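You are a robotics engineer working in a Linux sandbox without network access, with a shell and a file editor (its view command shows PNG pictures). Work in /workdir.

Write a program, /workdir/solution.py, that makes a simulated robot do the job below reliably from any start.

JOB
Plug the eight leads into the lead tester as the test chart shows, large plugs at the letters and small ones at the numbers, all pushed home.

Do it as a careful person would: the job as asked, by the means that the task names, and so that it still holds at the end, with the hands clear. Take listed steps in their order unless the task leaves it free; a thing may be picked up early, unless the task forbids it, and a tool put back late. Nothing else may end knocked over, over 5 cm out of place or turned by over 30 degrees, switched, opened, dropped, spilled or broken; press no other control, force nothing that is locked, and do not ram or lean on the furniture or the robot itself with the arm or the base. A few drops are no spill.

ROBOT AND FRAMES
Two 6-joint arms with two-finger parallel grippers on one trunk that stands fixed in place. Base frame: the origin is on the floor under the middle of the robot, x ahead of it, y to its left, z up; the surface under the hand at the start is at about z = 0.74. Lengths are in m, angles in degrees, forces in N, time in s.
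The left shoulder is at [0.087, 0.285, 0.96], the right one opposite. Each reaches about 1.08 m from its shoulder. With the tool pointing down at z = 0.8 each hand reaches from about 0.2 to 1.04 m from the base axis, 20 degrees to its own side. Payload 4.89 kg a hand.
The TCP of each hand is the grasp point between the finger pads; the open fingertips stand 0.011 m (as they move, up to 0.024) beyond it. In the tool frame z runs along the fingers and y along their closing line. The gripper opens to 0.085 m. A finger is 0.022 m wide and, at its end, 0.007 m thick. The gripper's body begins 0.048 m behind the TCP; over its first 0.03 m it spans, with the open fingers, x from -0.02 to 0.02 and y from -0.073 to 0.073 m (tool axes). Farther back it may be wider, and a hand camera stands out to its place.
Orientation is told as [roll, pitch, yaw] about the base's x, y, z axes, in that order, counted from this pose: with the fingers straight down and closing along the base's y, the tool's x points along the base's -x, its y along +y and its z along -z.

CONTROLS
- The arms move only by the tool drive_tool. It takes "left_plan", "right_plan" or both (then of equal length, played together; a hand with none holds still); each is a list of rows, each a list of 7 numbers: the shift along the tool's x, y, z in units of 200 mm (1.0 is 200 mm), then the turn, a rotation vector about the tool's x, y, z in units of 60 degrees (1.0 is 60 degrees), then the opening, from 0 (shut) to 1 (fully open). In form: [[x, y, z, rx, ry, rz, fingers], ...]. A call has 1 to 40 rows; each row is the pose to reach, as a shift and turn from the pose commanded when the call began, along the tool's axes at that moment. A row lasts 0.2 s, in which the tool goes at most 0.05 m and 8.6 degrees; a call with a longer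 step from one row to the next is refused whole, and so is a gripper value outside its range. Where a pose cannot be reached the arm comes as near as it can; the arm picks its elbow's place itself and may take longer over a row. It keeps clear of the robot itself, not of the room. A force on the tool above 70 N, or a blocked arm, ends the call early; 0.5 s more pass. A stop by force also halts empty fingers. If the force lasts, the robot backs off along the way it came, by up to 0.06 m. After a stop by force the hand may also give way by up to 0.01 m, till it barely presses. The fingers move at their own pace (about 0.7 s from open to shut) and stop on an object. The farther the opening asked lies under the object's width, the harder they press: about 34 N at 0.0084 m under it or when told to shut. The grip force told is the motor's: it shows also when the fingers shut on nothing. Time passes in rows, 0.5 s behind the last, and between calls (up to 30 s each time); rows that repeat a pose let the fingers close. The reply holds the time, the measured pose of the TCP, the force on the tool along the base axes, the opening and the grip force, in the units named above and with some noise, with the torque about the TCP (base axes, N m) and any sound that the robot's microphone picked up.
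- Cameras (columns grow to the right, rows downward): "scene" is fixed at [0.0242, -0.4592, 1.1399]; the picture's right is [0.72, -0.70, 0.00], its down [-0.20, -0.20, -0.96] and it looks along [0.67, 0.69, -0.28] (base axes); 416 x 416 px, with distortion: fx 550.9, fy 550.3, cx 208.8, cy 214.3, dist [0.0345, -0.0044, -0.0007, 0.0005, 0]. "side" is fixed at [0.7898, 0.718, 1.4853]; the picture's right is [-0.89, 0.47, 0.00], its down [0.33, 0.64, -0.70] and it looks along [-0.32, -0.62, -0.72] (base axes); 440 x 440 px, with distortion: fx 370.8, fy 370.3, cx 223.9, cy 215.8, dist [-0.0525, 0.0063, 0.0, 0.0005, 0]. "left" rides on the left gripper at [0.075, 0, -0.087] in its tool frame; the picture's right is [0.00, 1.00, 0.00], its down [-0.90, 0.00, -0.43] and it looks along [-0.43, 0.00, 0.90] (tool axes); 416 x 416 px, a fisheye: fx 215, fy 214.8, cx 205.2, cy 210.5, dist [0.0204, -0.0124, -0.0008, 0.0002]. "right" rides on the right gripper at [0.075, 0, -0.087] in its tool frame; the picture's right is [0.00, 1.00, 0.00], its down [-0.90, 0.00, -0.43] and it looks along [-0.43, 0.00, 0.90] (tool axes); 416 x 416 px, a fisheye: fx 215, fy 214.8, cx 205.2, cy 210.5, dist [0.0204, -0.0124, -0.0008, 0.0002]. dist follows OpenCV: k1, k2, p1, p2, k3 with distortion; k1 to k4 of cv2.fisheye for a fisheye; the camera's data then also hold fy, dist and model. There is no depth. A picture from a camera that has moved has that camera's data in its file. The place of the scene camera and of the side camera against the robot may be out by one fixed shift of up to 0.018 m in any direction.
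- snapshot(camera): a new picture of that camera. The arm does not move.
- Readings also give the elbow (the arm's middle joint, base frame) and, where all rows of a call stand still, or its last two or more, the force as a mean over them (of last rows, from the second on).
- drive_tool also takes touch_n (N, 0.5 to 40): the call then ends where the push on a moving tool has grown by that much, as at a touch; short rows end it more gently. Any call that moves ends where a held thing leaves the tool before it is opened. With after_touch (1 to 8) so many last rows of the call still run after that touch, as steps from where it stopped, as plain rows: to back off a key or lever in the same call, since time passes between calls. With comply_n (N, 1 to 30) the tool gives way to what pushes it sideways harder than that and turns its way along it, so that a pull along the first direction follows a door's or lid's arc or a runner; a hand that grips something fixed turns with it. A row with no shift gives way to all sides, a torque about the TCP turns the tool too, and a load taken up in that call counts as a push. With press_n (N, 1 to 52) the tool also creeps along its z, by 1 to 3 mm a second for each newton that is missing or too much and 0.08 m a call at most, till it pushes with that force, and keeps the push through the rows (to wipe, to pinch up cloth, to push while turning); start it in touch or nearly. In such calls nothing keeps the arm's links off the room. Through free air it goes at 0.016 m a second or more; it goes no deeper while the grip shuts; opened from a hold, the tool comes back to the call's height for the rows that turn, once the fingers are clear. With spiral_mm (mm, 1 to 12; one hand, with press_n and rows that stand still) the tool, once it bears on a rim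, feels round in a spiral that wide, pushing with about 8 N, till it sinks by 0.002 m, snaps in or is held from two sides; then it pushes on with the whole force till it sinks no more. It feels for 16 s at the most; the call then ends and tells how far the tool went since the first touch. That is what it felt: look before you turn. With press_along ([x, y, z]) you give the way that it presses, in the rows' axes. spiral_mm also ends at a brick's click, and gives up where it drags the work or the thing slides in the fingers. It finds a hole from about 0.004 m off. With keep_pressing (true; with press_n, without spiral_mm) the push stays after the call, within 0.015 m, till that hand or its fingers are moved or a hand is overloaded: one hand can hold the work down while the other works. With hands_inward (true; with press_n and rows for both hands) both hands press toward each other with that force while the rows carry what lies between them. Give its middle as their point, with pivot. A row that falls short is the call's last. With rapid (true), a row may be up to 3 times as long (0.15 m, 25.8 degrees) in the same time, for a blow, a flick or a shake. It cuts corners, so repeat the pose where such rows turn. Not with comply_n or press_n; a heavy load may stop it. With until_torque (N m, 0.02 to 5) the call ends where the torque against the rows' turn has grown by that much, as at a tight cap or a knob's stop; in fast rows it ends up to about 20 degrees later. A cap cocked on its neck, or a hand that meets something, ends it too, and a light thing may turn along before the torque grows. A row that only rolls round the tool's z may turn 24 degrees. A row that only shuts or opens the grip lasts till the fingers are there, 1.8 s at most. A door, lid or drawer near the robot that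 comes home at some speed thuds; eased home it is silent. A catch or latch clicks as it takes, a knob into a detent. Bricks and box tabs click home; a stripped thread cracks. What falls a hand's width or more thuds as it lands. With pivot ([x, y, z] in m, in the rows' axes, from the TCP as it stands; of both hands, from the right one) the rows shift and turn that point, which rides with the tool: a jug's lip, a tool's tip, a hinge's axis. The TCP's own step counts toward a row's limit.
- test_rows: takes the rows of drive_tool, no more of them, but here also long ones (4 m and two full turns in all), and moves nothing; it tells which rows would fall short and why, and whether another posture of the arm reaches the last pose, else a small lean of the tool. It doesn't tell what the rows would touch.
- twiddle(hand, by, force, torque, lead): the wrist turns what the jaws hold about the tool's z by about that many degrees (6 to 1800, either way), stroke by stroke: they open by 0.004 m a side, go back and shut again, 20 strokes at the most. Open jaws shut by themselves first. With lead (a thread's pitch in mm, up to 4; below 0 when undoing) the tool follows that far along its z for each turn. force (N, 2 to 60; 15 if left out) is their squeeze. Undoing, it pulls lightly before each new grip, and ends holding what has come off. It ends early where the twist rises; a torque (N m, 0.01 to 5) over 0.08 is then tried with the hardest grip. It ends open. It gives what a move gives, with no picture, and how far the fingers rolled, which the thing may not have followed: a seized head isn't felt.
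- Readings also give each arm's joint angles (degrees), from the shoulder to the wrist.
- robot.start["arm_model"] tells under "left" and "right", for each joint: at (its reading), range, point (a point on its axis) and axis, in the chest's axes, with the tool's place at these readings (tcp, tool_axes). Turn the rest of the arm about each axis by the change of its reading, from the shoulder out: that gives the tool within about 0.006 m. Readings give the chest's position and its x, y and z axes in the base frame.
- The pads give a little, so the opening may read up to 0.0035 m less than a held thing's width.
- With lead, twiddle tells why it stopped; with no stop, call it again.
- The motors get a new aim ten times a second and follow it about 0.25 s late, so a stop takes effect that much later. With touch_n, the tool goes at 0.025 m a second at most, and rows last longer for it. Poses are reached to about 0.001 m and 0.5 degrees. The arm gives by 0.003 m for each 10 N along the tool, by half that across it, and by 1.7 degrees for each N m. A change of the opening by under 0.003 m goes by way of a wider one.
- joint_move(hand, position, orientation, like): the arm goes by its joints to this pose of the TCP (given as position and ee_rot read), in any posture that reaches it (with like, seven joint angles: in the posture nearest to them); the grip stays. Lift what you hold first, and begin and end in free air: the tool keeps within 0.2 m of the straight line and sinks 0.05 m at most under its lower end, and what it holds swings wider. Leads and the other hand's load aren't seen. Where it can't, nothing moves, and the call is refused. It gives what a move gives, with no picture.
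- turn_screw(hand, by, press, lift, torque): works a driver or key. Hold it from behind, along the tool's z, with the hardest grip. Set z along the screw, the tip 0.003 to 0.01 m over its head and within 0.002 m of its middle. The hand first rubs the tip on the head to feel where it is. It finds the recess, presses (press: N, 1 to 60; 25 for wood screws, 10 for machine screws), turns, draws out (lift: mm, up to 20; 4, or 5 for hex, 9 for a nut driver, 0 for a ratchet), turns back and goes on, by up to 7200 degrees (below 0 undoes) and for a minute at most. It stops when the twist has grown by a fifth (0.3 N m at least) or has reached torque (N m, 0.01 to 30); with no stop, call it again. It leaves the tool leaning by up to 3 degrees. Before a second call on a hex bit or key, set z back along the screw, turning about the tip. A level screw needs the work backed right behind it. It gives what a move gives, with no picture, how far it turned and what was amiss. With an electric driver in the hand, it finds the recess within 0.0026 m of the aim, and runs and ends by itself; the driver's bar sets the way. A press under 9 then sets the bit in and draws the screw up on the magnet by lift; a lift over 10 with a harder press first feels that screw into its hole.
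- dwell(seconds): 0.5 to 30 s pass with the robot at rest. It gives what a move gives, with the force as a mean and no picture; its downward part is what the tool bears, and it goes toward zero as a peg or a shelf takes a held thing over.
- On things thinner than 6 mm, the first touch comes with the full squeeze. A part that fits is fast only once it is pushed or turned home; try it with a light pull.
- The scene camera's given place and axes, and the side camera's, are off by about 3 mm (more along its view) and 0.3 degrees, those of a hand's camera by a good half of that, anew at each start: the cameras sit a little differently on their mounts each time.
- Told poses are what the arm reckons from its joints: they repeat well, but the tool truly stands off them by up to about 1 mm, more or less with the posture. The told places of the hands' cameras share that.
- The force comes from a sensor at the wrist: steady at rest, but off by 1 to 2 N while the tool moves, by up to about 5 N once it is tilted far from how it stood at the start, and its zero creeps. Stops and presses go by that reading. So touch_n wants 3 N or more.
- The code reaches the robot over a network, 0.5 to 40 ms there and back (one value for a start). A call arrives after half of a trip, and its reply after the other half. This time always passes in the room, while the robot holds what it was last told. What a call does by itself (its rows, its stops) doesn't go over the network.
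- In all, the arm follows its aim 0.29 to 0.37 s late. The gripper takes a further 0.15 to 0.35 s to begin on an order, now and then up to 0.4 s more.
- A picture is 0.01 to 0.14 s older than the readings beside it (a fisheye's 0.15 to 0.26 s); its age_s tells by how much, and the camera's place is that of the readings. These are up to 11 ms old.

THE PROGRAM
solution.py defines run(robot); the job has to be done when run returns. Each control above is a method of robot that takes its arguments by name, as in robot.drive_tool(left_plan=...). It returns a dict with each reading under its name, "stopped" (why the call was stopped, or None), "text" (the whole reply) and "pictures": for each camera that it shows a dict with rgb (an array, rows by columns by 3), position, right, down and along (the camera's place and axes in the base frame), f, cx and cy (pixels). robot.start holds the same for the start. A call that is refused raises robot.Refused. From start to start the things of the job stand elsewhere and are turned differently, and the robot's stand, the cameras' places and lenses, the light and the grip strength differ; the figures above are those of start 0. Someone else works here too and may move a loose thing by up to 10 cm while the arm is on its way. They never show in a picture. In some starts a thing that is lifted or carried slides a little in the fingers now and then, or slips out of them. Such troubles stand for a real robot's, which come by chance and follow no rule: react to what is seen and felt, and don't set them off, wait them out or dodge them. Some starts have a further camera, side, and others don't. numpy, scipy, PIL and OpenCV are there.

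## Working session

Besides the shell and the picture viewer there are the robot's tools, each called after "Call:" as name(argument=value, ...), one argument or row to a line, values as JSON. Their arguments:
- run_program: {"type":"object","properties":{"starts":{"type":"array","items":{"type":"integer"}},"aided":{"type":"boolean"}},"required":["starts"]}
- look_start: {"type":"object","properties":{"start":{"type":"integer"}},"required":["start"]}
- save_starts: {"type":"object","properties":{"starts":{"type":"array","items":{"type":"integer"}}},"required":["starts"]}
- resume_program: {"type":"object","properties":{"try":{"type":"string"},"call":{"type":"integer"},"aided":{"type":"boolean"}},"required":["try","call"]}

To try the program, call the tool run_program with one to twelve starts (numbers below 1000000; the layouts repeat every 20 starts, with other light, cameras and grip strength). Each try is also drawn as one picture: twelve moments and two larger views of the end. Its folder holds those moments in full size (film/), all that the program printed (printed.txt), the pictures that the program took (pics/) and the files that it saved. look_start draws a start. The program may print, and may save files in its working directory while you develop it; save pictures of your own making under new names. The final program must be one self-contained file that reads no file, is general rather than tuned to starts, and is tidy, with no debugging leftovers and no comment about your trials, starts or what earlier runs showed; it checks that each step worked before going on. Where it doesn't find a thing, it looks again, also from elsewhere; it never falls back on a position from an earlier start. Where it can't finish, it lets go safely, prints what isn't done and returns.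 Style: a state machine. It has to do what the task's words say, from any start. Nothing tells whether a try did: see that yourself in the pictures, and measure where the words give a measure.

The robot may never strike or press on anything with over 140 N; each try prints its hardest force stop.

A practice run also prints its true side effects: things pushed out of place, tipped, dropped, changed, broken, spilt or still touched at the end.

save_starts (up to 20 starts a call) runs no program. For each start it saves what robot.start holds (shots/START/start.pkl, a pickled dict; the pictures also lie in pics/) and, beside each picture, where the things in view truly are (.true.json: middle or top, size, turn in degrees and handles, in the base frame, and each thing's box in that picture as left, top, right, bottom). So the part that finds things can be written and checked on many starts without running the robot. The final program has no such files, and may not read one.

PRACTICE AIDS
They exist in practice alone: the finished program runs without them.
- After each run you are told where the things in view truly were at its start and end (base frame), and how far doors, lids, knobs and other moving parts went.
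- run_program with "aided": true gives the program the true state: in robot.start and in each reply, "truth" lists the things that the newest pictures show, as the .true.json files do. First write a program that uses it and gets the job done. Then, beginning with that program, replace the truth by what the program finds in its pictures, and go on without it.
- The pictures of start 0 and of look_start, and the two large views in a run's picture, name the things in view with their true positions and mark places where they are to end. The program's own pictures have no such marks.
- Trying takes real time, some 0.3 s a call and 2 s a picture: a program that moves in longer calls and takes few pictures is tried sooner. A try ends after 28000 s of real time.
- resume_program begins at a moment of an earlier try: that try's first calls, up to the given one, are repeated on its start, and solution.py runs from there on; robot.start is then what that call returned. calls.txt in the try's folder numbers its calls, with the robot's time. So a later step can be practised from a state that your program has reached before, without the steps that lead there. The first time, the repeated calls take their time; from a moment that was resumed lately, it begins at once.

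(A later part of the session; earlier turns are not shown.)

```bash
cd /workdir; ls; ls src; wc -l src/*; cat src/f_job.py
```

```text
__pycache__
build.sh
dev
pics
runs
shots
solution.py
src
start0
v
a_geom.py
b_tester.py
c_chart.py
d_plugs.py
e_hand.py
f_job.py
  122 src/a_geom.py
  120 src/b_tester.py
   73 src/c_chart.py
  350 src/d_plugs.py
  118 src/e_hand.py
  585 src/f_job.py
 1368 total


# ---------------------------------------------------------------- the job

CLEAR = TABLE + 0.16                # an empty hand passes over the tester and the leads at this height
COMBING = TABLE + 0.0265            # the TCP's height with the fingertips just off the table
TILTED = 0.027                      # a plug held this high over the table leaves room for the tilted gripper
HANGING = 0.34                      # a plug held this high over the table has its whole lead in the air
GRIP = {"large": np.array([-0.007, 0, 0.0215]), "small": np.array([-0.007, 0, 0.023])}     # the TCP in a plug's frame
OTHER = {"large": "small", "small": "large"}
TOUCH, PUSH = 4, 15                 # newtons: what ends a careful move, and what presses a plug home
PATIENCE, ATTEMPTS = 4, 12          # tries with one plug before it gives way to the others, and in all
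# The camera's places in the tester's frame: ahead, left, up, yaw, pitch.
MEASURE_VIEWS = [(-0.12, 0.10, 0.18, -45, -15), (-0.12, -0.10, 0.18, 45, -15), (-0.16, 0, 0.17, 0, -30)]
CHECK_VIEWS = [(-0.17, 0.06, 0.2, -15, -25), (-0.17, -0.06, 0.2, 15, -25), (-0.07, -0.09, 0.22, 0, 0),
               (-0.07, 0.09, 0.22, 0, 0), (-0.07, 0, 0.22, 0, 0)] + MEASURE_VIEWS


def raised(pose, by):
    return pose + [0, 0, by, 0, 0, 0]


class Job:
    """The state machine. Each state is a method that returns the next one."""

    def __init__(self, robot):
        self.robot = robot
        self.heard = set()
        self.hands = [Hand(robot, "left", self.heard), Hand(robot, "right", self.heard)]
        self.hand = self.hands[0]
        self.tester = self.sockets = self.ground = None
        self.seen = {}                              # the loose plugs, by (lead, kind)
        self.glimpsed = []                          # all that looked like a plug during a search
        self.readings = []                          # each sighting of a boot's colour, the newest first
        self.seated = []
        self.attempts = collections.Counter()
        self.lead = self.kind = self.lane = self.plug = None
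        self.resting = None                         # the hand's pose at which the held plug lies on the table
        DEBUG['state'] = lambda: dict(mount={h.side: h.mount for h in self.hands}, tester=self.tester and (self.tester.origin, self.tester.yaw), key=self.key, white=self.hand.white, colours=self.hand.colours, seated=list(self.seated), side=self.hand.side)

    def run(self, state):
        while state:
            dbg('==', state.__name__, self.key)
            try:
                state = state()
            except self.robot.Refused as refusal:
                print("A call was refused:", refusal)
                state = self.recover if self.may_try("refusal") else None
        self.report()

    def report(self):
        if self.sockets is None:
            print("Not done: the tester or its chart couldn't be made out, so nothing is plugged in.")
            return
        empty = [LABELS[kind][self.sockets[kind][lead]] for kind in FACE for lead in range(SOCKETS)
                 if (lead, kind) not in self.seated]
        print("")  # dbg(
        print("Not done: no plug is home in " + ", ".join(sorted(empty)) if empty else "All plugs are home.")

    @property
    def key(self):
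        return self.lead, self.kind

    @property
    def tethered(self):
        """Whether the plug at the lead's other end is home."""
        return (self.lead, OTHER[self.kind]) in self.seated

    @property
    def hoisted_height(self):
        return TABLE + (0.17 if self.tethered else HANGING + GRIP[self.kind][2])

    def may_try(self, what):
        self.attempts[what] += 1
        return self.attempts[what] <= ATTEMPTS

    def due(self, kind):
        """The leads whose plug of this kind is yet to go in. A small plug waits for its large one."""
        leads = range(SOCKETS) if kind == "large" else [lead for lead, other in self.seated if other == "large"]
        return [lead for lead in leads if (lead, kind) not in self.seated and self.attempts[lead, kind] < ATTEMPTS]

    def seat(self, lead, kind, back=0.0):
        """The frame of a plug that is home in its socket, or so far short of it."""
        place = socket_place(kind, self.sockets[kind][lead]) - [BODY[kind][0] / 2 + back, 0, 0]
        return Frame(self.tester.world(place), self.tester.axes)

    def gate(self, lead, kind):
        """The frame of a plug that stands just before its socket."""
        return self.seat(lead, kind, NOSE[kind][0] + 0.007)

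    def holding(self, point, yaw, pitch=0.0, roll=0.0):
        """The hand's pose that puts the held plug's middle at this point."""
        return np.array([*(point + turned(yaw, pitch, roll) @ GRIP[self.kind]), yaw, pitch, roll])

    def holds(self):
        return self.hand.opening < self.hand.width - 0.002 and self.hand.width > BODY[self.kind][2] - 0.002

    def in_front(self, point):
        """Whether the point lies on the stretch of table where only leads are to be expected."""
        ahead, left, _ = self.tester.local(point)
        return ahead < -0.03 and abs(left) < 0.3 and point[0] > KEEP_OFF[2]

    def is_plug(self, plug):
        return plug.lead is not None and plug.likeness > (PLAUSIBLE if self.in_front(plug.pose[:3]) else CONVINCING)

    def identify(self, plug):
        """Gives a plug the lead most often read where it lies, since another wire may have come to cover its boot."""
        if plug.lead is not None:
            self.readings.insert(0, copy.copy(plug))
            leads = [old.lead for old in self.readings if old.lies_like(plug)]
            plug.lead = max(leads, key=leads.count)

    def holds_other_lead(self, view):
        """Whether the boot between the fingers, however deep in their shade, is plainly another lead's."""
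        hand, colours = self.hand, self.hand.colours
        colour = hand.boot_colour(view, self.kind, Frame(hand.frame.world(-GRIP[self.kind]), hand.frame.axes))
        shades = np.clip(colours @ colour / np.sum(colours ** 2, 1), 0.15, 1.5)
        misses = np.linalg.norm(shades[:, None] * colours - colour, axis=1) / (np.linalg.norm(colour) + 0.05)
        print("held", misses.round(2), end=' ') if misses.argmin() != self.lead else 0  # dbg(
        return misses.min() < min(misses[self.lead] - 0.04, 0.16)

    # ---- moving and looking

    def use(self, hand):
        if hand is not self.hand:
            self.park(self.hand)
            self.hand = hand

    def park(self, hand):
        if hand.aim[2] < CLEAR - 0.02:
            hand.move([*hand.aim[:2], CLEAR, *hand.aim[3:]])
        hand.move([0.5, hand.sign * 0.62, 1.2, 0])

    def travel(self, pose, **options):
        """Takes the empty hand to a pose, over whatever stands between."""
        hand = self.hand
        top = max(CLEAR, min(hand.aim[2], pose[2]))
        path = []
        if hand.aim[2] < top - 0.02:
            path.append([*hand.aim[:2], top, *hand.aim[3:]])
        if pose[2] < top - 0.02:
            path.append([*pose[:2], top, *pose[3:]])
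        return hand.move(*path, pose, **options)

    def descend(self, pose):
        """Lowers the hand to a pose near the table. Returns whether nothing was in the way."""
        if self.hand.move(raised(pose, 0.035), step=0.025):
            self.hand.move(pose, step=0.005, touch_n=TOUCH)
        return math.dist(self.hand.pose[:3], pose[:3]) < 0.0027

    def hoist(self):
        """Lifts the held plug; returns whether it came up freely.

        A loose lead goes up till it hangs; a tethered plug rises toward its other end, so that its wire is slack,
        and from the second try on it first backs out from under any wire that lies over its nose.
        """
        hand = self.hand
        foot, top = hand.aim.copy(), np.array([*hand.aim[:2], self.hoisted_height, hand.aim[3], 0, 0])
        if self.tethered or not hand.reaches(top):
            top[:2] += 0.45 * (self.seat(self.lead, OTHER[self.kind]).origin - foot[:3])[:2]
        if self.tethered and self.attempts[self.key] > 1:
            foot[:3] += turned(foot[3]) @ [-0.025, 0, 0.002]
        lifted = hand.move(foot, raised(foot, 0.04), top, step=0.01, touch_n=TOUCH)
        self.seen = {key: plug for key, plug in self.seen.items() if key[0] != self.lead}
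        self.readings = [old for old in self.readings if old.lead != self.lead and old.distance(self.plug) > 0.012]
        print("snag", hand.force.round(), round(hand.pose[2] - TABLE, 2), end=' ') if not lifted else 0  # dbg(
        return lifted and self.holds()

    def astride(self, ahead, left=0.0):
        """The hand's pose just off the table at a place in the plug's frame, the fingers along the plug."""
        yaw = self.plug.pose[3]
        return self.hand.feasible([*Frame([*self.plug.pose[:2], COMBING], turned(yaw)).at(ahead, left), yaw])

    def straddle(self, ahead, opening):
        """Sets the fingers down on either side of the plug's axis. Returns whether there was room for them."""
        hand, pose = self.hand, self.astride(ahead)
        if hand.opening < hand.width - 0.002:
            hand.move(opening=hand.width + 0.004)
        hand.move([*hand.aim[:2], max(hand.aim[2], COMBING + 0.035), *hand.aim[3:]])
        return (self.tester.local(pose[:3])[0] < -0.045
                and hand.move(raised(pose, 0.035), opening=opening, step=0.025, rest=3) and self.descend(pose))

    def look_from(self, point, yaw, pitch=0.0):
        self.travel(pose_for_camera(point, yaw, pitch), opening=FULL_OPENING, rest=2)
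        return self.hand.look()

    def look_over(self, point):
        """Looks down on the table round a point and notes the plugs there."""
        point = np.array([min(point[0], self.tester.origin[0] - 0.02), point[1], TABLE + 0.25])
        while not (able := [hand for hand in self.hands if hand.reaches(pose_for_camera(point, 0))]):
            point[:2] += 0.05 * (self.tester.at(-0.15) - point)[:2]
        self.use(self.hand if self.hand in able else able[0])
        sight = Sight(self.look_from(point, 0), self.hand.white)
        self.ground.update(sight)
        for plug in sorted(find_plugs(sight, self.tester, self.hand.colours), key=lambda plug: plug.likeness):
            self.identify(plug)
            key = plug.lead, plug.kind
            rivals = [other for other, old in self.seen.items() if other == key or old.distance(plug) < 0.012]
            surest = max((self.seen[other].likeness for other in rivals), default=0)
            if key not in self.seated and self.is_plug(plug) and plug.likeness > min(surest, DISTINCT):
                self.seen = {other: old for other, old in self.seen.items() if other not in rivals} | {key: plug}
            if self.in_front(plug.pose[:3]):
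                self.glimpsed.append(plug)

    def viewpoints(self):
        """Points over which the table in front of the tester and beside it is seen, the likeliest first."""
        return [self.tester.origin + [x, y, 0] for x, y in (
            (-0.04, 0.25), (-0.2, 0.17), (-0.16, -0.03), (-0.2, -0.23), (-0.03, -0.27),
            (-0.08, -0.14), (-0.08, 0.1), (-0.28, 0.26), (-0.3, 0.0), (-0.27, -0.35), (-0.1, -0.38))]

    def free_spot(self, near):
        """A bare place on the table near a point, where the plug can lie clear of the sockets with a slack wire."""
        spots = Frame([*near[:2], TABLE], self.tester.axes).at(span(0.08, 0.005)[:, None], span(0.08, 0.005)[None])
        spots = spots.reshape(-1, 3)
        ahead = self.tester.local(spots)[:, 0]
        from_socket = np.linalg.norm(spots - self.gate(self.lead, "large").origin, axis=1)
        unfit = np.maximum(ahead + (0.08 if self.kind == "large" else 0.14), 0) + np.maximum(from_socket - 0.2, 0)
        detour = np.linalg.norm(spots[:, :2] - near[:2], axis=1)
        return spots[np.argmax(np.minimum(self.ground.room(spots), 0.03) - unfit - 0.1 * detour)]

    # ---- states: getting to know the place

    def start(self):
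        spotted = (spot_tester(View(self.robot.start["pictures"][hand.side], hand.mount)) for hand in self.hands)
        self.tester = next(filter(None, spotted), None)
        self.use(self.hands[1])
        return self.find_tester

    def find_tester(self):
        places = [(self.tester.at(-0.08, 0, 0.36), self.tester.yaw)] if self.tester else []
        places += [(np.array([x, y, TABLE + 0.4]), 0) for x in (0.42, 0.52) for y in (0.1, -0.1, 0.3)]
        if self.may_try("tester"):
            for point, yaw in places:
                spotted = self.hand.reaches(pose_for_camera(point, yaw)) and spot_tester(self.look_from(point, yaw))
                if spotted:
                    self.tester = spotted
                    return self.measure_tester
        return self.finish

    def measure_tester(self):
        sightings = []
        for ahead, left, up, yaw, pitch in MEASURE_VIEWS:
            view = self.look_from(self.tester.at(ahead, left, up), self.tester.yaw + yaw, pitch)
            sightings.append((view, spot_marks(view, self.tester)))
        fit = fit_tester(sightings, self.tester, self.hand.mount)
        if fit is None:
            return self.find_tester
        self.tester, self.hand.mount = fit
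        self.heard.clear()
        if self.hand.white is None:
            return self.study_chart
        return self.check if self.seated else self.survey

    def study_chart(self):
        """Each hand reads the chart with its own camera; two readings have to agree."""
        for ahead, left, up in [(-0.14, 0, 0.29), (-0.18, 0.06, 0.27), (-0.18, -0.06, 0.31), (-0.11, 0, 0.33)]:
            reading = read_chart(self.look_from(self.tester.at(ahead, left, up), 0, -62), self.tester)
            dbg('CHART', reading and (reading[0].round(), reading[2]))
            if reading is None:
                continue
            earlier = self.sockets
            self.hand.white, self.hand.colours, self.sockets = reading
            if earlier is None:
                self.use(self.hands[0])
                return self.find_tester
            if earlier == self.sockets:
                return self.survey
        self.hand.white = None
        return self.find_tester

    def survey(self):
        self.ground, self.seen = Ground(self.tester, self.hands), {}
        for count, point in enumerate(self.viewpoints(), 1):
            self.look_over(point)
            distinct = [key for key, plug in self.seen.items() if plug.likeness > DISTINCT]
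            if count >= 5 and len(distinct + self.seated) == 2 * SOCKETS:
                break
        for key in distinct:
            self.ground.on_table += list(loose_wire([self.seen[key]]) if not self.seated else [self.seen[key].pose[:3]])
        _pk.dump((self.tester.origin, self.tester.yaw, {k: p.pose for k, p in self.seen.items()}, self.ground.taken), open('survey.pkl', 'wb'))  # dbg(
< truncated lines 305-333 >
...    likeliest = last_seen.frame.at(-0.02) if last_seen else self.seat(self.lead, "large", 0.16).origin
        for place in [likeliest - [0.02, 0, 0]] + self.viewpoints():
            self.look_over(place)
            if self.key in self.seen and self.seen[self.key].likeness > CONVINCING:
                break
        if self.key in self.seen:
            self.plug = self.seen[self.key]
            return self.approach
        print("unfound", len(self.glimpsed), end=' ')  # dbg(
        self.attempts[self.key] += 1
        distinct = [plug for plug in self.seen.values() if plug.likeness > DISTINCT]
        hidden = [plug for plug in self.glimpsed if all(plug.distance(other) > 0.012 for other in distinct)]
        if not hidden:
            return self.choose
        self.plug = min(hidden, key=lambda plug: math.dist(plug.pose[:3], likeliest))
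        return self.approach

    def approach(self):
        """Picks the hand and the way round for it to turn; the wire likes best to be turned back to the left."""
        point, gate = self.plug.pose[:3], self.gate(*self.key)
        top = np.array([*point[:2], self.hoisted_height])
        turn = wrap(self.plug.pose[3] - self.tester.yaw + 60) - 60
        yaws = self.tester.yaw + np.array([turn, turn - math.copysign(360, turn)])

        def cost(hand, yaw):
            return (abs(hand.feasible([*point, yaw])[3] - yaw) + 3 * (yaw != yaws[0]) + (hand is not self.hand)
                    + 2 * self.attempts[self.key, hand.side] + 30 * (not hand.reaches(gate.at(0, 0, 0.08)))
                    + 30 * (not hand.reaches(top)) + 300 * (not hand.reaches(point)))

        hand, yaw = min(itertools.product(self.hands, yaws), key=lambda way: cost(*way))
        if cost(hand, yaw) > 100:
            print("out of reach", end=' ')  # dbg(
            return self.choose
        self.use(hand)
        self.attempts[self.key, hand.side] += 1
        self.plug.pose[3] = yaw
        return self.inspect

    def inspect(self):
        """Measures the plug in two close views."""
        hand, yaw = self.hand, self.plug.pose[3]
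        frame, patches = Frame(self.plug.pose[:3], turned(yaw)), []
        for left, go in ((0.055, self.travel), (-0.055, hand.move)):
            go([*frame.at(0.025, left, 0.12), yaw], opening=FULL_OPENING, rest=2)
            patches.append(Patch(Sight(hand.look(), hand.white).without(self.plug.neighbours), frame.origin))
        plug = Plug(self.kind, [*frame.origin, yaw, 0, 0], patches, FREE, hand.colours)
        self.identify(plug)
        dbg('    fit', plug.pose[:3].round(4), plug.pose[3:].round(), round(plug.likeness, 3), plug.colour.round(2))
        print(hand.side[0], *(self.tester.local(plug.pose[:3]) * 1000).round().astype(int), '|', *(plug.pose[3:] - [self.tester.yaw, 0, 0]).round().astype(int), round(plug.likeness, 2), end=' ')  # dbg(
        if plug.likeness > PLAUSIBLE:
            self.plug = plug
        if self.is_plug(plug) and plug.lead == self.lead:
            self.seen[self.key] = plug
            return self.grasp
        print("doubt", end=' ')  # dbg(
        return self.comb if plug.likeness > 0.5 and self.in_front(self.plug.pose[:3]) else self.choose

    def grasp(self):
        """Takes the plug by its flanks. The width of the grip tells whether it holds just those."""
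        hand, (length, width, height) = self.hand, BODY[self.kind]
        point, (yaw, pitch, _) = self.plug.pose[:3].copy(), self.plug.pose[3:]
        if point[2] < TABLE + height / 2 + 0.003 and abs(pitch) < 7:
            point[2], pitch = TABLE + height / 2, 0.0
        point[2] = max(point[2], TABLE + height / 2 + length / 2 * math.sin(math.radians(abs(pitch))))
        follows = self.attempts[self.key] % 3 != 0 or pitch == 0
        self.resting = hand.feasible(self.holding(point, yaw, pitch * follows))
        askew = length * abs(math.sin(math.radians(self.resting[3] - yaw)))
        over = hand.move(raised(self.resting, 0.1), opening=width + 0.007 + askew, rest=3)
        if not (over and self.descend(self.resting)):
            print("blocked", round((hand.pose[2] - self.resting[2]) * 1000), end=' ')  # dbg(
            return self.tug if self.attempts[self.key] % 2 else self.comb
        hand.move(opening=width - 0.003)
        gentle = hand.width
        hand.move(opening=0 if gentle < width + 0.00055 else None)
        print('w', gentle, hand.width if abs(hand.width - gentle) > 0.0004 else '', end=' ')  # dbg(
        if not self.holds():
            return self.let_go
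        if hand.width < width - 0.0018:
            return self.topple
        if gentle > width + 0.00055:
            return self.shift if self.attempts[self.key] % 2 else self.comb
        return self.lift if follows and hand.reaches(self.gate(*self.key).at(0, 0, 0.08)) else self.shift

    def lift(self):
        if not self.hoist() or self.holds_other_lead(self.hand.look()):
            return self.put_back
        return self.carry if self.tethered else self.lay

    def lay(self):
        """Lowers the hanging lead along its lane, so that the small plug lands on free table."""
        hand, gate, (angle, length) = self.hand, self.gate(*self.key), self.lane
        lane = Frame([*gate.origin[:2], TABLE], turned(self.tester.yaw + angle))
        print(f'lane {angle} {length} c{DEBUG["plan"][1]:.1f} ->', *(self.tester.local(laid_wire(gate, *self.lane)[-1])[:2] * 1000).round().astype(int), end=' ')  # dbg(
        start = 0.135 - length / 0.7
        top, *way_down = (self.holding(lane.at(*place), lane.yaw) for place in (
            (start, 0.008, HANGING), (start, 0.008, 0.26), (start + 0.02, 0.008, 0.21), (0, 0, 0.125)))
        self.resting = self.holding(self.free_spot(gate.at(-0.05)) + UP * BODY["large"][2] / 2, self.tester.yaw)
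        laid = (hand.move(top, step=0.03, rest=3) and self.holds()
                and hand.move(*way_down, self.holding(lane.at(0, 0, 0.1), self.tester.yaw), step=0.02))
        return self.present if laid and self.holds() else self.put_back

    def carry(self):
        gate, yaw = self.gate(*self.key), self.tester.yaw
        way = self.holding(gate.at(-0.06, 0, 0.08), yaw), self.holding(gate.at(0, 0, 0.045), yaw)
        return self.present if self.hand.move(*way, step=0.01, touch_n=TOUCH) and self.holds() else self.put_back

    def present(self):
        """Lowers the plug before its socket. A look tells that it is the right one and that the tester hasn't moved."""
        hand = self.hand
        pose = self.holding(self.gate(*self.key).origin, self.tester.yaw)
        hand.move(pose, step=0.006, touch_n=TOUCH, rest=2)
        view = hand.look()
        if all(spot_label(view, self.tester, kind, index, 0.004) is None for kind in FACE for index in range(SOCKETS)):
            print("no label", end=' ')  # dbg(
            self.ground = None
        print("gate blocked", round((hand.pose[2] - pose[2]) * 1000), end=' ') if hand.pose[2] > pose[2] + 0.003 else 0  # dbg(
        ready = self.ground and self.holds() and hand.pose[2] < pose[2] + 0.003 and not self.holds_other_lead(view)
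        return self.insert if ready else self.withdraw

    def insert(self):
        """Pushes the plug in till it snaps. One that is cocked gets a loose grip for a moment, to right itself."""
        hand = self.hand
        self.heard.discard(SEATING)
        home = self.holding(self.seat(*self.key).origin, self.tester.yaw)  # dbg(
        for spiral, afresh in ((6, True), (3, False), (12, True), (3, False)):
            if afresh:
                hand.move(self.holding(self.seat(*self.key, NOSE[self.kind][0] + 0.003).origin, self.tester.yaw),
                          step=0.005)
            else:
                hand.move(opening=hand.width - 0.001)
                hand.move([*hand.aim[:3], self.tester.yaw], opening=0, rest=6)
            if SEATING not in self.heard:
                hand.feel_in(PUSH, spiral)
            print('[', *((hand.pose - home)[:3] @ self.tester.axes * 1000).round(1), *self.heard, ']', end=' ')  # dbg(
            if SEATING in self.heard:
                self.seated.append(self.key)
                return self.let_go
            if not self.holds():
                return self.let_go
        hand.move(self.holding(self.gate(*self.key).origin, self.tester.yaw), step=0.005)
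        return self.withdraw

    def let_go(self):
        hand = self.hand
        if self.key not in self.seated and not self.holds(): print('lost', hand.width, end=' ')  # dbg(
        hand.move(opening=max(hand.width, BODY[self.kind][2]) + 0.008)
        away = hand.frame.at(0, 0, 0.04)
        hand.move([*away, *hand.aim[3:]], [*away[:2], max(away[2], CLEAR), hand.aim[3]], step=0.025)
        if self.ground is None:
            return self.find_tester
        return self.measure_tester if UNSEATING in self.heard else self.choose

    # ---- states: setting things right

    def withdraw(self):
        """Takes a plug that didn't get into its socket away from the tester."""
        place, yaw = self.hand.aim[:2], self.hand.aim[3]
        self.hand.move([*place, TABLE + 0.14, yaw], [*(place + self.resting[:2]) / 2, TABLE + 0.14, self.resting[3]],
                       step=0.02)
        return self.put_back

    def put_back(self):
        if self.holds():
            self.descend(self.resting)
        return self.let_go

    def shift(self, roll=0.0, held_at=0.0):
        """Moves a plug that lies awkwardly to a free spot."""
        hand = self.hand
        print('shift', roll or '', end=' ')  # dbg(
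        lying = self.free_spot(self.plug.pose[:3]) + UP * (TILTED if roll else BODY[self.kind][2] / 2)
        self.resting = self.holding(lying + held_at * turned(hand.aim[3])[:, 0], hand.aim[3], 0, roll)
        if hand.move(raised(hand.aim, 0.035), raised(self.resting, 0.035), step=0.01, touch_n=TOUCH):
            self.descend(self.resting)
        else:
            self.descend(self.holding([*hand.aim[:2], lying[2]], hand.aim[3]))
        return self.let_go

    def topple(self):
        """Tilts a plug that lies on its side, so that it falls flat when let go; the other way each time.

        A loose lead's plug is tilted while the lead hangs, so that no twist in the wire rolls it back.
        """
        hand, yaw = self.hand, self.tester.yaw
        roll = math.copysign(58, self.tester.local(hand.aim[:3])[1]) * (-1) ** self.attempts[self.key, "topple"]
        self.attempts[self.key, "topple"] += 1
        if self.tethered:
            return self.shift(roll)
        print('topple', roll, end=' ')  # dbg(
        spot = Frame(self.free_spot(self.gate(*self.key).at(-0.06)) + UP * TILTED, self.tester.axes)
        if not (self.hoist() and hand.move(self.holding(spot.at(-0.07, 0, 0.28), yaw, 0, roll), step=0.03, rest=3)):
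            return self.put_back
        self.descend(self.holding(spot.origin, yaw, 0, roll))
        return self.let_go

    def tug(self):
        """Pinches a crowded plug by its boot or its nose, draws it out that way and moves it to a free spot."""
        hand, end = self.hand, BODY[self.kind][0] / 2 + 0.013
        print('tug', end=' ')  # dbg(
        for ahead, width in ((-end, BOOT[1]), (end, NOSE[self.kind][1])):
            if self.straddle(ahead, width + 0.006):
                hand.move(opening=0)
                print(ahead, hand.width, end=' ')  # dbg(
                if hand.width < 0.003:
                    return self.let_go
                hand.move(self.astride(2 * ahead), step=0.005, touch_n=TOUCH)
                return self.shift(held_at=ahead)
        return self.comb

    def comb(self):
        """Frees a plug from what lies against it or over it.

        The fingers slide astride along it, sway, and then draw it out the way they came.
        """
        hand, width = self.hand, BODY[self.kind][1]
        print('comb', end=' ')  # dbg(
        for start in (-0.025, 0.03, -0.042, 0.045)[::1 if self.attempts[self.key] % 4 else -1]:
            if self.straddle(start, width + 0.009):
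                print(start, end=' ')  # dbg(
                stroke = (-math.copysign(0.025, start), 0), (0, 0), (0, 0.018), (0, -0.018), (0, 0)
                hand.move(*(self.astride(*place) for place in stroke), step=0.005, touch_n=TOUCH)
                hand.move(opening=width - 0.003)
                if self.holds():
                    hand.move(self.astride(math.copysign(0.04, start)), step=0.005, touch_n=TOUCH)
                break
        return self.let_go

    def recover(self):
        """After a refused call: frees the hand and begins again with the tester."""
        self.ground = None
        return self.withdraw if self.kind and self.holds() else self.find_tester

    # ---- states: the end

    def check(self):
        """Looks till each plug has shown at its socket. Where a socket shows empty, its plug is due again."""
        hand, shown, empty = self.hand, set(), set()
        for count, (ahead, left, up, yaw, pitch) in enumerate(CHECK_VIEWS):
            if count >= 2 and shown | empty >= set(self.seated):
                break
            view = self.look_from(self.tester.at(ahead, left, up), self.tester.yaw + yaw, pitch)
            for lead, kind in self.seated:
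                if spot_socket(view, self.tester, kind, self.sockets[kind][lead], 0.003) is not None:
                    empty.add((lead, kind))
                elif lead_of(hand.boot_colour(view, kind, self.seat(lead, kind)), hand.colours) == lead:
                    shown.add((lead, kind))
        print('\nCHECK', count, set(self.seated) - (shown - empty), end=' ')  # dbg(
        self.seated = [key for key in self.seated if key not in empty]
        if unsure := [key for key in self.seated if key not in shown]:
            self.lead, self.kind = unsure[0]
            return self.press_home
        return self.survey if self.due("large") or self.due("small") else self.finish

    def press_home(self):
        """Takes a plug that doesn't show plainly at its socket and pushes it once more; else it is due again."""
        pose = self.holding(self.seat(*self.key, 0.002).origin, self.tester.yaw)
        self.use(max(self.hands, key=lambda hand: hand.clearance(pose[:3])))
        self.attempts[self.key, "press"] += 1
        print("press", self.key, end=' ')  # dbg(
        self.travel(raised(pose, 0.1), opening=BODY[self.kind][1] + 0.016, rest=3)
        self.descend(pose)
        self.hand.move(opening=0)
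        if self.holds() and self.attempts[self.key, "press"] < PATIENCE:
            self.hand.feel_in(PUSH, 3)
            print(self.hand.width, *self.heard, end=' ')  # dbg(
        else:
            self.seated.remove(self.key)
        return self.let_go

    def finish(self):
        self.park(self.hand)


def run(robot):
    robot = Logged(robot)  # dbg(
    job = Job(robot)
    job.run(job.start)
```

```bash
cd /workdir; cat src/e_hand.py; grep -n "^== " runs/030_start109/log.txt | tail -30
```

```text
# ---------------------------------------------------------------- the hands

FULL_OPENING = 0.085
CAMERA = np.array([-0.075, 0.0, 0.087])     # in the hand's frame (ahead, left, up)
TOOL = np.diag([-1.0, 1.0, -1.0])           # the tool's axes in the hand's frame
SEATING, UNSEATING = "snap", "pop"          # what a plug sounds like as it goes home and as it comes out
WRIST_OFFSET = 0.1333
WRIST_TURN = 172
KEEP_OFF = 0.277, 0.31, 0.235               # how near a hand may come to its arm's base, the other's, and the trunk


def pose_for_camera(point, yaw, pitch=0.0):
    return np.array([*(point - turned(yaw, pitch) @ CAMERA), yaw, pitch, 0.0])


class Hand:
    """One arm with its camera. A pose is (x, y, z, yaw, pitch, roll); the yaw is not wrapped."""

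    def __init__(self, robot, side, heard):
        self.robot, self.side, self.heard = robot, side, heard
        self.sign = 1 if side == "left" else -1
        self.base = np.array(robot.start["arm_model"][side]["point"][0][:2]) + robot.start["chest position"][:2]
        self.other_base = self.base * [1, -1]
        self.mount = np.zeros(6)
        self.white = self.colours = None        # the chart's, as this hand's camera sees them
        self.opening = FULL_OPENING
        self.aim = np.zeros(6)
        self.read(robot.start)
        self.aim = self.pose.copy()

    def read(self, reply):
        roll, pitch, yaw = reply[self.side + "_ee_rot"]
        self.pose = np.array([*reply[self.side + "_position"], self.aim[3] + wrap(yaw - self.aim[3]), pitch, roll])
        self.force = np.array(reply.get(self.side + "_mean force", reply[self.side + "_ft_force"]), float)
        self.width = reply[self.side + "_width"]
        self.stopped = reply["stopped"]
        self.listen(reply)

    def listen(self, reply):
        self.heard.update(sound for sound in (SEATING, UNSEATING) if sound in str(reply.get("heard")))

    @property
    def frame(self):
        return Frame(self.pose[:3], turned(*self.pose[3:]))

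    def clearance(self, points):
        """How far inside the arm's reach these points lie, with the fingers down."""
        own, other = (np.linalg.norm(points[..., :2] - base, axis=-1) for base in (self.base, self.other_base))
        farthest = 0.11 + np.sqrt(0.79 ** 2 - (points[..., 2] - 0.718) ** 2)
        return np.min([own - KEEP_OFF[0], other - KEEP_OFF[1], points[..., 0] - KEEP_OFF[2], farthest - own], 0)

    def reaches(self, point):
        return self.clearance(point) > 0

    def feasible(self, pose):
        """The nearest pose that keeps off the other arm, with a yaw that the wrist can turn to there."""
        pose = np.array([*pose, 0, 0][:6], float)
        pose[:2] += (pose[:2] - self.other_base) * max(KEEP_OFF[1] / math.dist(pose[:2], self.other_base) - 1, 0)
        dx, dy = pose[:2] - self.base
        middle = math.degrees(math.atan2(dy, dx) + self.sign * math.asin(min(WRIST_OFFSET / math.hypot(dx, dy), 1)))
        pose[3] = np.clip(pose[3], middle - WRIST_TURN, middle + WRIST_TURN)
        return pose

    def move(self, *poses, opening=None, step=0.044, rest=0, **options):
        """Drives through the poses. Returns whether it got there.

        After rows of `rest` the hand goes on from its measured place, so that small errors don't add up.
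        """
        if opening is not None:
            self.opening = min(opening, FULL_OPENING)
        path, last = [], self.aim
        for pose in map(self.feasible, poses or [self.aim]):
            count = max(1, math.ceil(np.linalg.norm(pose[:3] - last[:3]) / step),
                        math.ceil(np.abs(pose[3:] - last[3:]).sum() / 8.2))
            path += [self.feasible(last + (pose - last) * (i + 1) / count) for i in range(count)]
            last = pose
        path += [last] * rest
        while path:
            count = sum(1 for _ in itertools.takewhile(lambda p: abs(p[3] - self.aim[3]) < 150, path[:40]))
            part, path = path[:count], path[count:]
            axes = turned(*self.aim[3:]) @ TOOL
            rows = [[*((pose[:3] - self.aim[:3]) @ axes / 0.2),
                     *(Rotation.from_matrix(axes.T @ turned(*pose[3:]) @ TOOL).as_rotvec(degrees=True) / 60),
                     self.opening / FULL_OPENING] for pose in part]
            if not self.drive(rows, part[-1], **options):
                return False
        if rest:
            self.aim = np.array([*self.pose[:3], *self.aim[3:]])
        return True

    def drive(self, rows, aim, **options):
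        """Plays the rows. Returns whether they got to the aim; else the hand goes on from where it stands."""
        reply = self.robot.drive_tool(**{self.side + "_plan": np.array(rows).tolist()}, **options)
        self.aim = aim
        self.read(reply)
        short = "as far as the arm can" in reply["text"] or np.any(np.abs(self.pose - aim) > [0.007] * 3 + [4] * 3)
        if self.stopped or short or "commanded pose is now" in reply["text"]:
            dbg('    TEXT', short, [l for l in reply["text"].split("\n") if "row" in l or "pose" in l]) if not self.stopped else 0
            self.aim = self.pose.copy()
        return not (self.stopped or short)

    def feel_in(self, force, spiral):
        """Presses the held plug ahead, feeling round for the hole."""
        self.drive([[0.0] * 7] * 2, self.aim, press_n=force, spiral_mm=spiral, press_along=[-1, 0, 0])
        self.aim = self.pose.copy()

    def look(self):
        reply = self.robot.snapshot(camera=self.side)
        self.listen(reply)
        return View(reply["pictures"][self.side], self.mount)

    def boot_colour(self, view, kind, frame):
        """The colour that shows where a plug in this frame has its boot."""
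        back = (BODY[kind][0] + BOOT[0]) / 2 + 0.001
        boot = frame.at(span(0.002, 0.001)[:, None] - back, span(0.0015, 0.0005)[None], 0.0025)
        return np.median(view.sample(boot), (0, 1)) / self.white
991:== find_plug (0, 'small')
996:== approach (0, 'small')
997:== inspect (0, 'small')
1004:== grasp (0, 'small')
1010:== lift (0, 'small')
1013:== carry (0, 'small')
1016:== present (0, 'small')
1019:== insert (0, 'small')
1022:== let_go (0, 'small')
1025:== choose (0, 'small')
1026:== measure_tester (0, 'small')
1034:== check (0, 'small')
1051:== press_home (0, 'large')
1058:== let_go (0, 'large')
1061:== choose (0, 'large')
1066:== find_plug (0, 'large')
1153:== choose (0, 'large')
1158:== find_plug (0, 'large')
1252:== choose (0, 'large')
1257:== find_plug (0, 'large')
1341:== choose (0, 'large')
1346:== find_plug (0, 'large')
1436:== choose (0, 'large')
1441:== find_plug (0, 'large')
1535:== choose (0, 'large')
1540:== find_plug (0, 'large')
1628:== choose (0, 'large')
1629:== measure_tester (0, 'large')
1637:== check (0, 'large')
1642:== finish (0, 'large')
```

```bash
cd /workdir; sed -n 222,262p src/f_job.py; sed -n 1026,1066p runs/030_start109/log.txt; sed -n 1628,1645p runs/030_start109/log.txt; cat dev/seq.py
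```

```text
    def start(self):
        spotted = (spot_tester(View(self.robot.start["pictures"][hand.side], hand.mount)) for hand in self.hands)
        self.tester = next(filter(None, spotted), None)
        self.use(self.hands[1])
        return self.find_tester

    def find_tester(self):
        places = [(self.tester.at(-0.08, 0, 0.36), self.tester.yaw)] if self.tester else []
        places += [(np.array([x, y, TABLE + 0.4]), 0) for x in (0.42, 0.52) for y in (0.1, -0.1, 0.3)]
        if self.may_try("tester"):
            for point, yaw in places:
                spotted = self.hand.reaches(pose_for_camera(point, yaw)) and spot_tester(self.look_from(point, yaw))
                if spotted:
                    self.tester = spotted
                    return self.measure_tester
        return self.finish

    def measure_tester(self):
        sightings = []
        for ahead, left, up, yaw, pitch in MEASURE_VIEWS:
            view = self.look_from(self.tester.at(ahead, left, up), self.tester.yaw + yaw, pitch)
            sightings.append((view, spot_marks(view, self.tester)))
        fit = fit_tester(sightings, self.tester, self.hand.mount)
        if fit is None:
            return self.find_tester
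        self.tester, self.hand.mount = fit
        self.heard.clear()
        if self.hand.white is None:
            return self.study_chart
        return self.check if self.seated else self.survey

    def study_chart(self):
        """Each hand reads the chart with its own camera; two readings have to agree."""
        for ahead, left, up in [(-0.14, 0, 0.29), (-0.18, 0.06, 0.27), (-0.18, -0.06, 0.31), (-0.11, 0, 0.33)]:
            reading = read_chart(self.look_from(self.tester.at(ahead, left, up), 0, -62), self.tester)
            dbg('CHART', reading and (reading[0].round(), reading[2]))
            if reading is None:
                continue
            earlier = self.sockets
            self.hand.white, self.hand.colours, self.sockets = reading
== measure_tester (0, 'small')
  [397] t=872.1 (2s) r n=12  p=[0.4846, 0.0413, 0.8553] r=[-0.2, -15.1, -49.6] F=[-0.1, 0.8, -0.79] w=0.0851  
  [398] snap right
  [399] t=876.3 (3s) r n=17  p=[0.4783, -0.0237, 0.8558] r=[0.0, -14.8, 40.3] F=[-0.78, 1.08, -1.03] w=0.0851  
  [400] snap right
  [401] t=879.6 (2s) r n=13  p=[0.4824, 0.0083, 0.8718] r=[0.1, -29.9, -4.7] F=[-0.06, 1.06, -0.87] w=0.0851  
  [402] snap right
FIT [8, 8, 6] [0.5352 0.0051 0.74  ] -4.73 [-0.2  0.3 -0.1  2.5  1.8  2.2] 0.18
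== check (0, 'small')
  [403] t=881.6 (1s) r n=6  p=[0.4694, 0.0435, 0.8928] r=[-0.1, -25.0, -19.5] F=[-0.14, 0.91, -1.46] w=0.0851  
  [404] snap right
  [405] t=883.5 (1s) r n=6  p=[0.4638, -0.0218, 0.8935] r=[-0.1, -25.0, 10.4] F=[-0.69, 0.9, -1.33] w=0.0851  
  [406] snap right
  [407] t=885.9 (1s) r n=8  p=[0.5331, -0.084, 0.8721] r=[0.0, 0.0, -4.6] F=[-0.69, 0.73, -0.92] w=0.0851  
  [408] snap right
  [409] t=888.4 (1s) r n=9  p=[0.5467, 0.0942, 0.873] r=[0.1, 0.0, -4.7] F=[-0.55, 0.52, -1.32] w=0.0851  
  [410] snap right
  [411] t=890.6 (1s) r n=7  p=[0.5405, 0.0047, 0.873] r=[0.1, 0.0, -4.6] F=[-0.92, 0.52, -0.94] w=0.0851  
  [412] snap right
  [413] t=893.9 (2s) r n=13  p=[0.485, 0.0417, 0.8558] r=[-0.2, -15.0, -49.7] F=[-0.44, 0.74, -0.87] w=0.0851  
  [414] snap right
  [415] t=898.0 (3s) r n=17  p=[0.4798, -0.023, 0.8556] r=[-0.2, -15.1, 40.4] F=[-0.3, 0.67, -1.33] w=0.0851  
  [416] snap right
  [417] t=901.4 (2s) r n=13  p=[0.4842, 0.0094, 0.8718] r=[0.1, -30.0, -4.6] F=[-0.28, 0.69, -1.08] w=0.0851  
  [418] snap right
== press_home (0, 'large')
  [419] t=902.3 (1s) r n=1  p=[0.4842, 0.0091, 0.8999] r=[0.1, -30.0, -4.6] F=[-0.3, 1.9, -1.2] w=0.0851  
  [420] t=906.2 (2s) r n=16  p=[0.5009, -0.62, 1.2003] r=[0.0, -0.1, 0.0] F=[-0.6, 0.9, -0.4] w=0.0851  
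  [421] t=910.5 (3s) l n=18  p=[0.5159, 0.0648, 0.8826] r=[0.1, 0.3, -4.6] F=[0.94, -0.83, -0.45] w=0.0359  
  [422] t=911.7 (2s) l n=3  p=[0.5177, 0.0638, 0.8176] r=[0.1, 0.3, -4.6] F=[1.1, -0.6, 0.0] w=0.0359  
  [423] t=913.9 (6s) l n=8 {'touch_n': 4} p=[0.5183, 0.0636, 0.7922] r=[0.2, 0.3, -4.6] F=[1.7, -0.5, 1.3] w=0.0359  stopped in row 8 (left hand): the force on the tool changed by as much as was asked; the commanded pose now lies on the row's line, as far along as the tool got
  [424] t=915.2 (4s) l n=1  p=[0.5181, 0.0637, 0.7921] r=[0.2, 0.3, -4.6] F=[0.82, -0.76, 0.26] w=0.0022  
== let_go (0, 'large')
  [425] t=916.5 (3s) l n=1  p=[0.5181, 0.0637, 0.7922] r=[0.2, 0.3, -5.1] F=[0.66, -0.77, -0.49] w=0.0233  
  [426] t=918.2 (3s) l n=5  p=[0.5176, 0.0637, 0.9005] r=[0.1, 0.0, -5.1] F=[0.4, -0.6, -0.8] w=0.0233  
== choose (0, 'large')
  [427] t=919.9 (1s) l n=5  p=[0.4512, 0.1492, 0.9031] r=[0.0, -0.1, -0.3] F=[0.73, 0.17, -0.46] w=0.0851  
  [428] snap left
  [429] t=922.3 (1s) l n=8  p=[0.4292, -0.1103, 0.9031] r=[-0.1, 0.0, -0.3] F=[0.66, -1.3, -0.35] w=0.0851  
  [430] snap left
== find_plug (0, 'large')
== choose (0, 'large')
== measure_tester (0, 'large')
  [596] t=1157.7 (2s) r n=14  p=[0.4852, 0.0419, 0.8555] r=[0.2, -15.0, -49.7] F=[-0.1, 0.72, -0.88] w=0.0851  
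  [597] snap right
  [598] t=1161.8 (2s) r n=17  p=[0.4801, -0.0227, 0.8557] r=[-0.1, -15.0, 40.3] F=[-0.37, 0.82, -0.58] w=0.0851  
  [599] snap right
  [600] t=1165.1 (2s) r n=13  p=[0.4832, 0.0086, 0.8714] r=[-0.1, -30.3, -4.6] F=[-0.25, 1.26, -0.79] w=0.0851  
  [601] snap right
FIT [7, 8, 5] [0.5353 0.005  0.74  ] -4.75 [-0.2  0.2 -0.1  2.5  1.9  2.2] 0.17
== check (0, 'large')
  [602] t=1167.1 (1s) r n=6  p=[0.4694, 0.0436, 0.8934] r=[0.1, -25.1, -19.7] F=[-0.19, 1.11, -1.13] w=0.0851  
  [603] snap right
  [604] t=1169.0 (1s) r n=6  p=[0.4641, -0.0213, 0.8928] r=[0.0, -25.2, 10.1] F=[-0.35, 0.91, -0.82] w=0.0851  
  [605] snap right
== finish (0, 'large')
  [606] t=1173.0 (3s) r n=16  p=[0.5001, -0.6201, 1.2004] r=[0.1, -0.3, -0.1] F=[-0.8, 0.8, -0.2] w=0.0851  
# seq.py run state[,state] [cols scale] [from to] : montage of the pictures taken in these states
from lv import *
import re
def shots(run):
    st=None; out=[]
    for l in open(f'/workdir/runs/{run}/log.txt'):
        if l.startswith('=='): st=l[3:].strip()
        m=re.match(r'\s+\[(\d+)\] snap',l)
        if m: out.append((int(m.group(1)),st))
    return out
if __name__=='__main__':
    run=sys.argv[1]; sel=sys.argv[2].split(','); cols=int(sys.argv[3]); sc=float(sys.argv[4])
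    lo,hi=(int(sys.argv[5]),int(sys.argv[6])) if len(sys.argv)>6 else (0,1e9)
    crop=eval(sys.argv[7]) if len(sys.argv)>7 else (0,0,416,416)
    ims=[]
    for n,st in shots(run):
        if (st.split()[0] in sel or str(n) in sel or sel==['all']) and lo<=n<=hi:
            im=np.ascontiguousarray(bgr(load(run,n))[crop[1]:crop[3],crop[0]:crop[2]])
            im=cv2.resize(np.uint8(255*(im/255)**0.8),None,fx=sc,fy=sc,interpolation=cv2.INTER_CUBIC)
            cv2.putText(im,f'{n} '+re.sub(r"[(),']",'',st),(3,13),0,0.45,(0,255,255),1,cv2.LINE_AA); ims.append(im)
    print(len(ims)); mont(ims,sys.argv[8] if len(sys.argv)>8 else '/workdir/v/a.png',cols,1)
```

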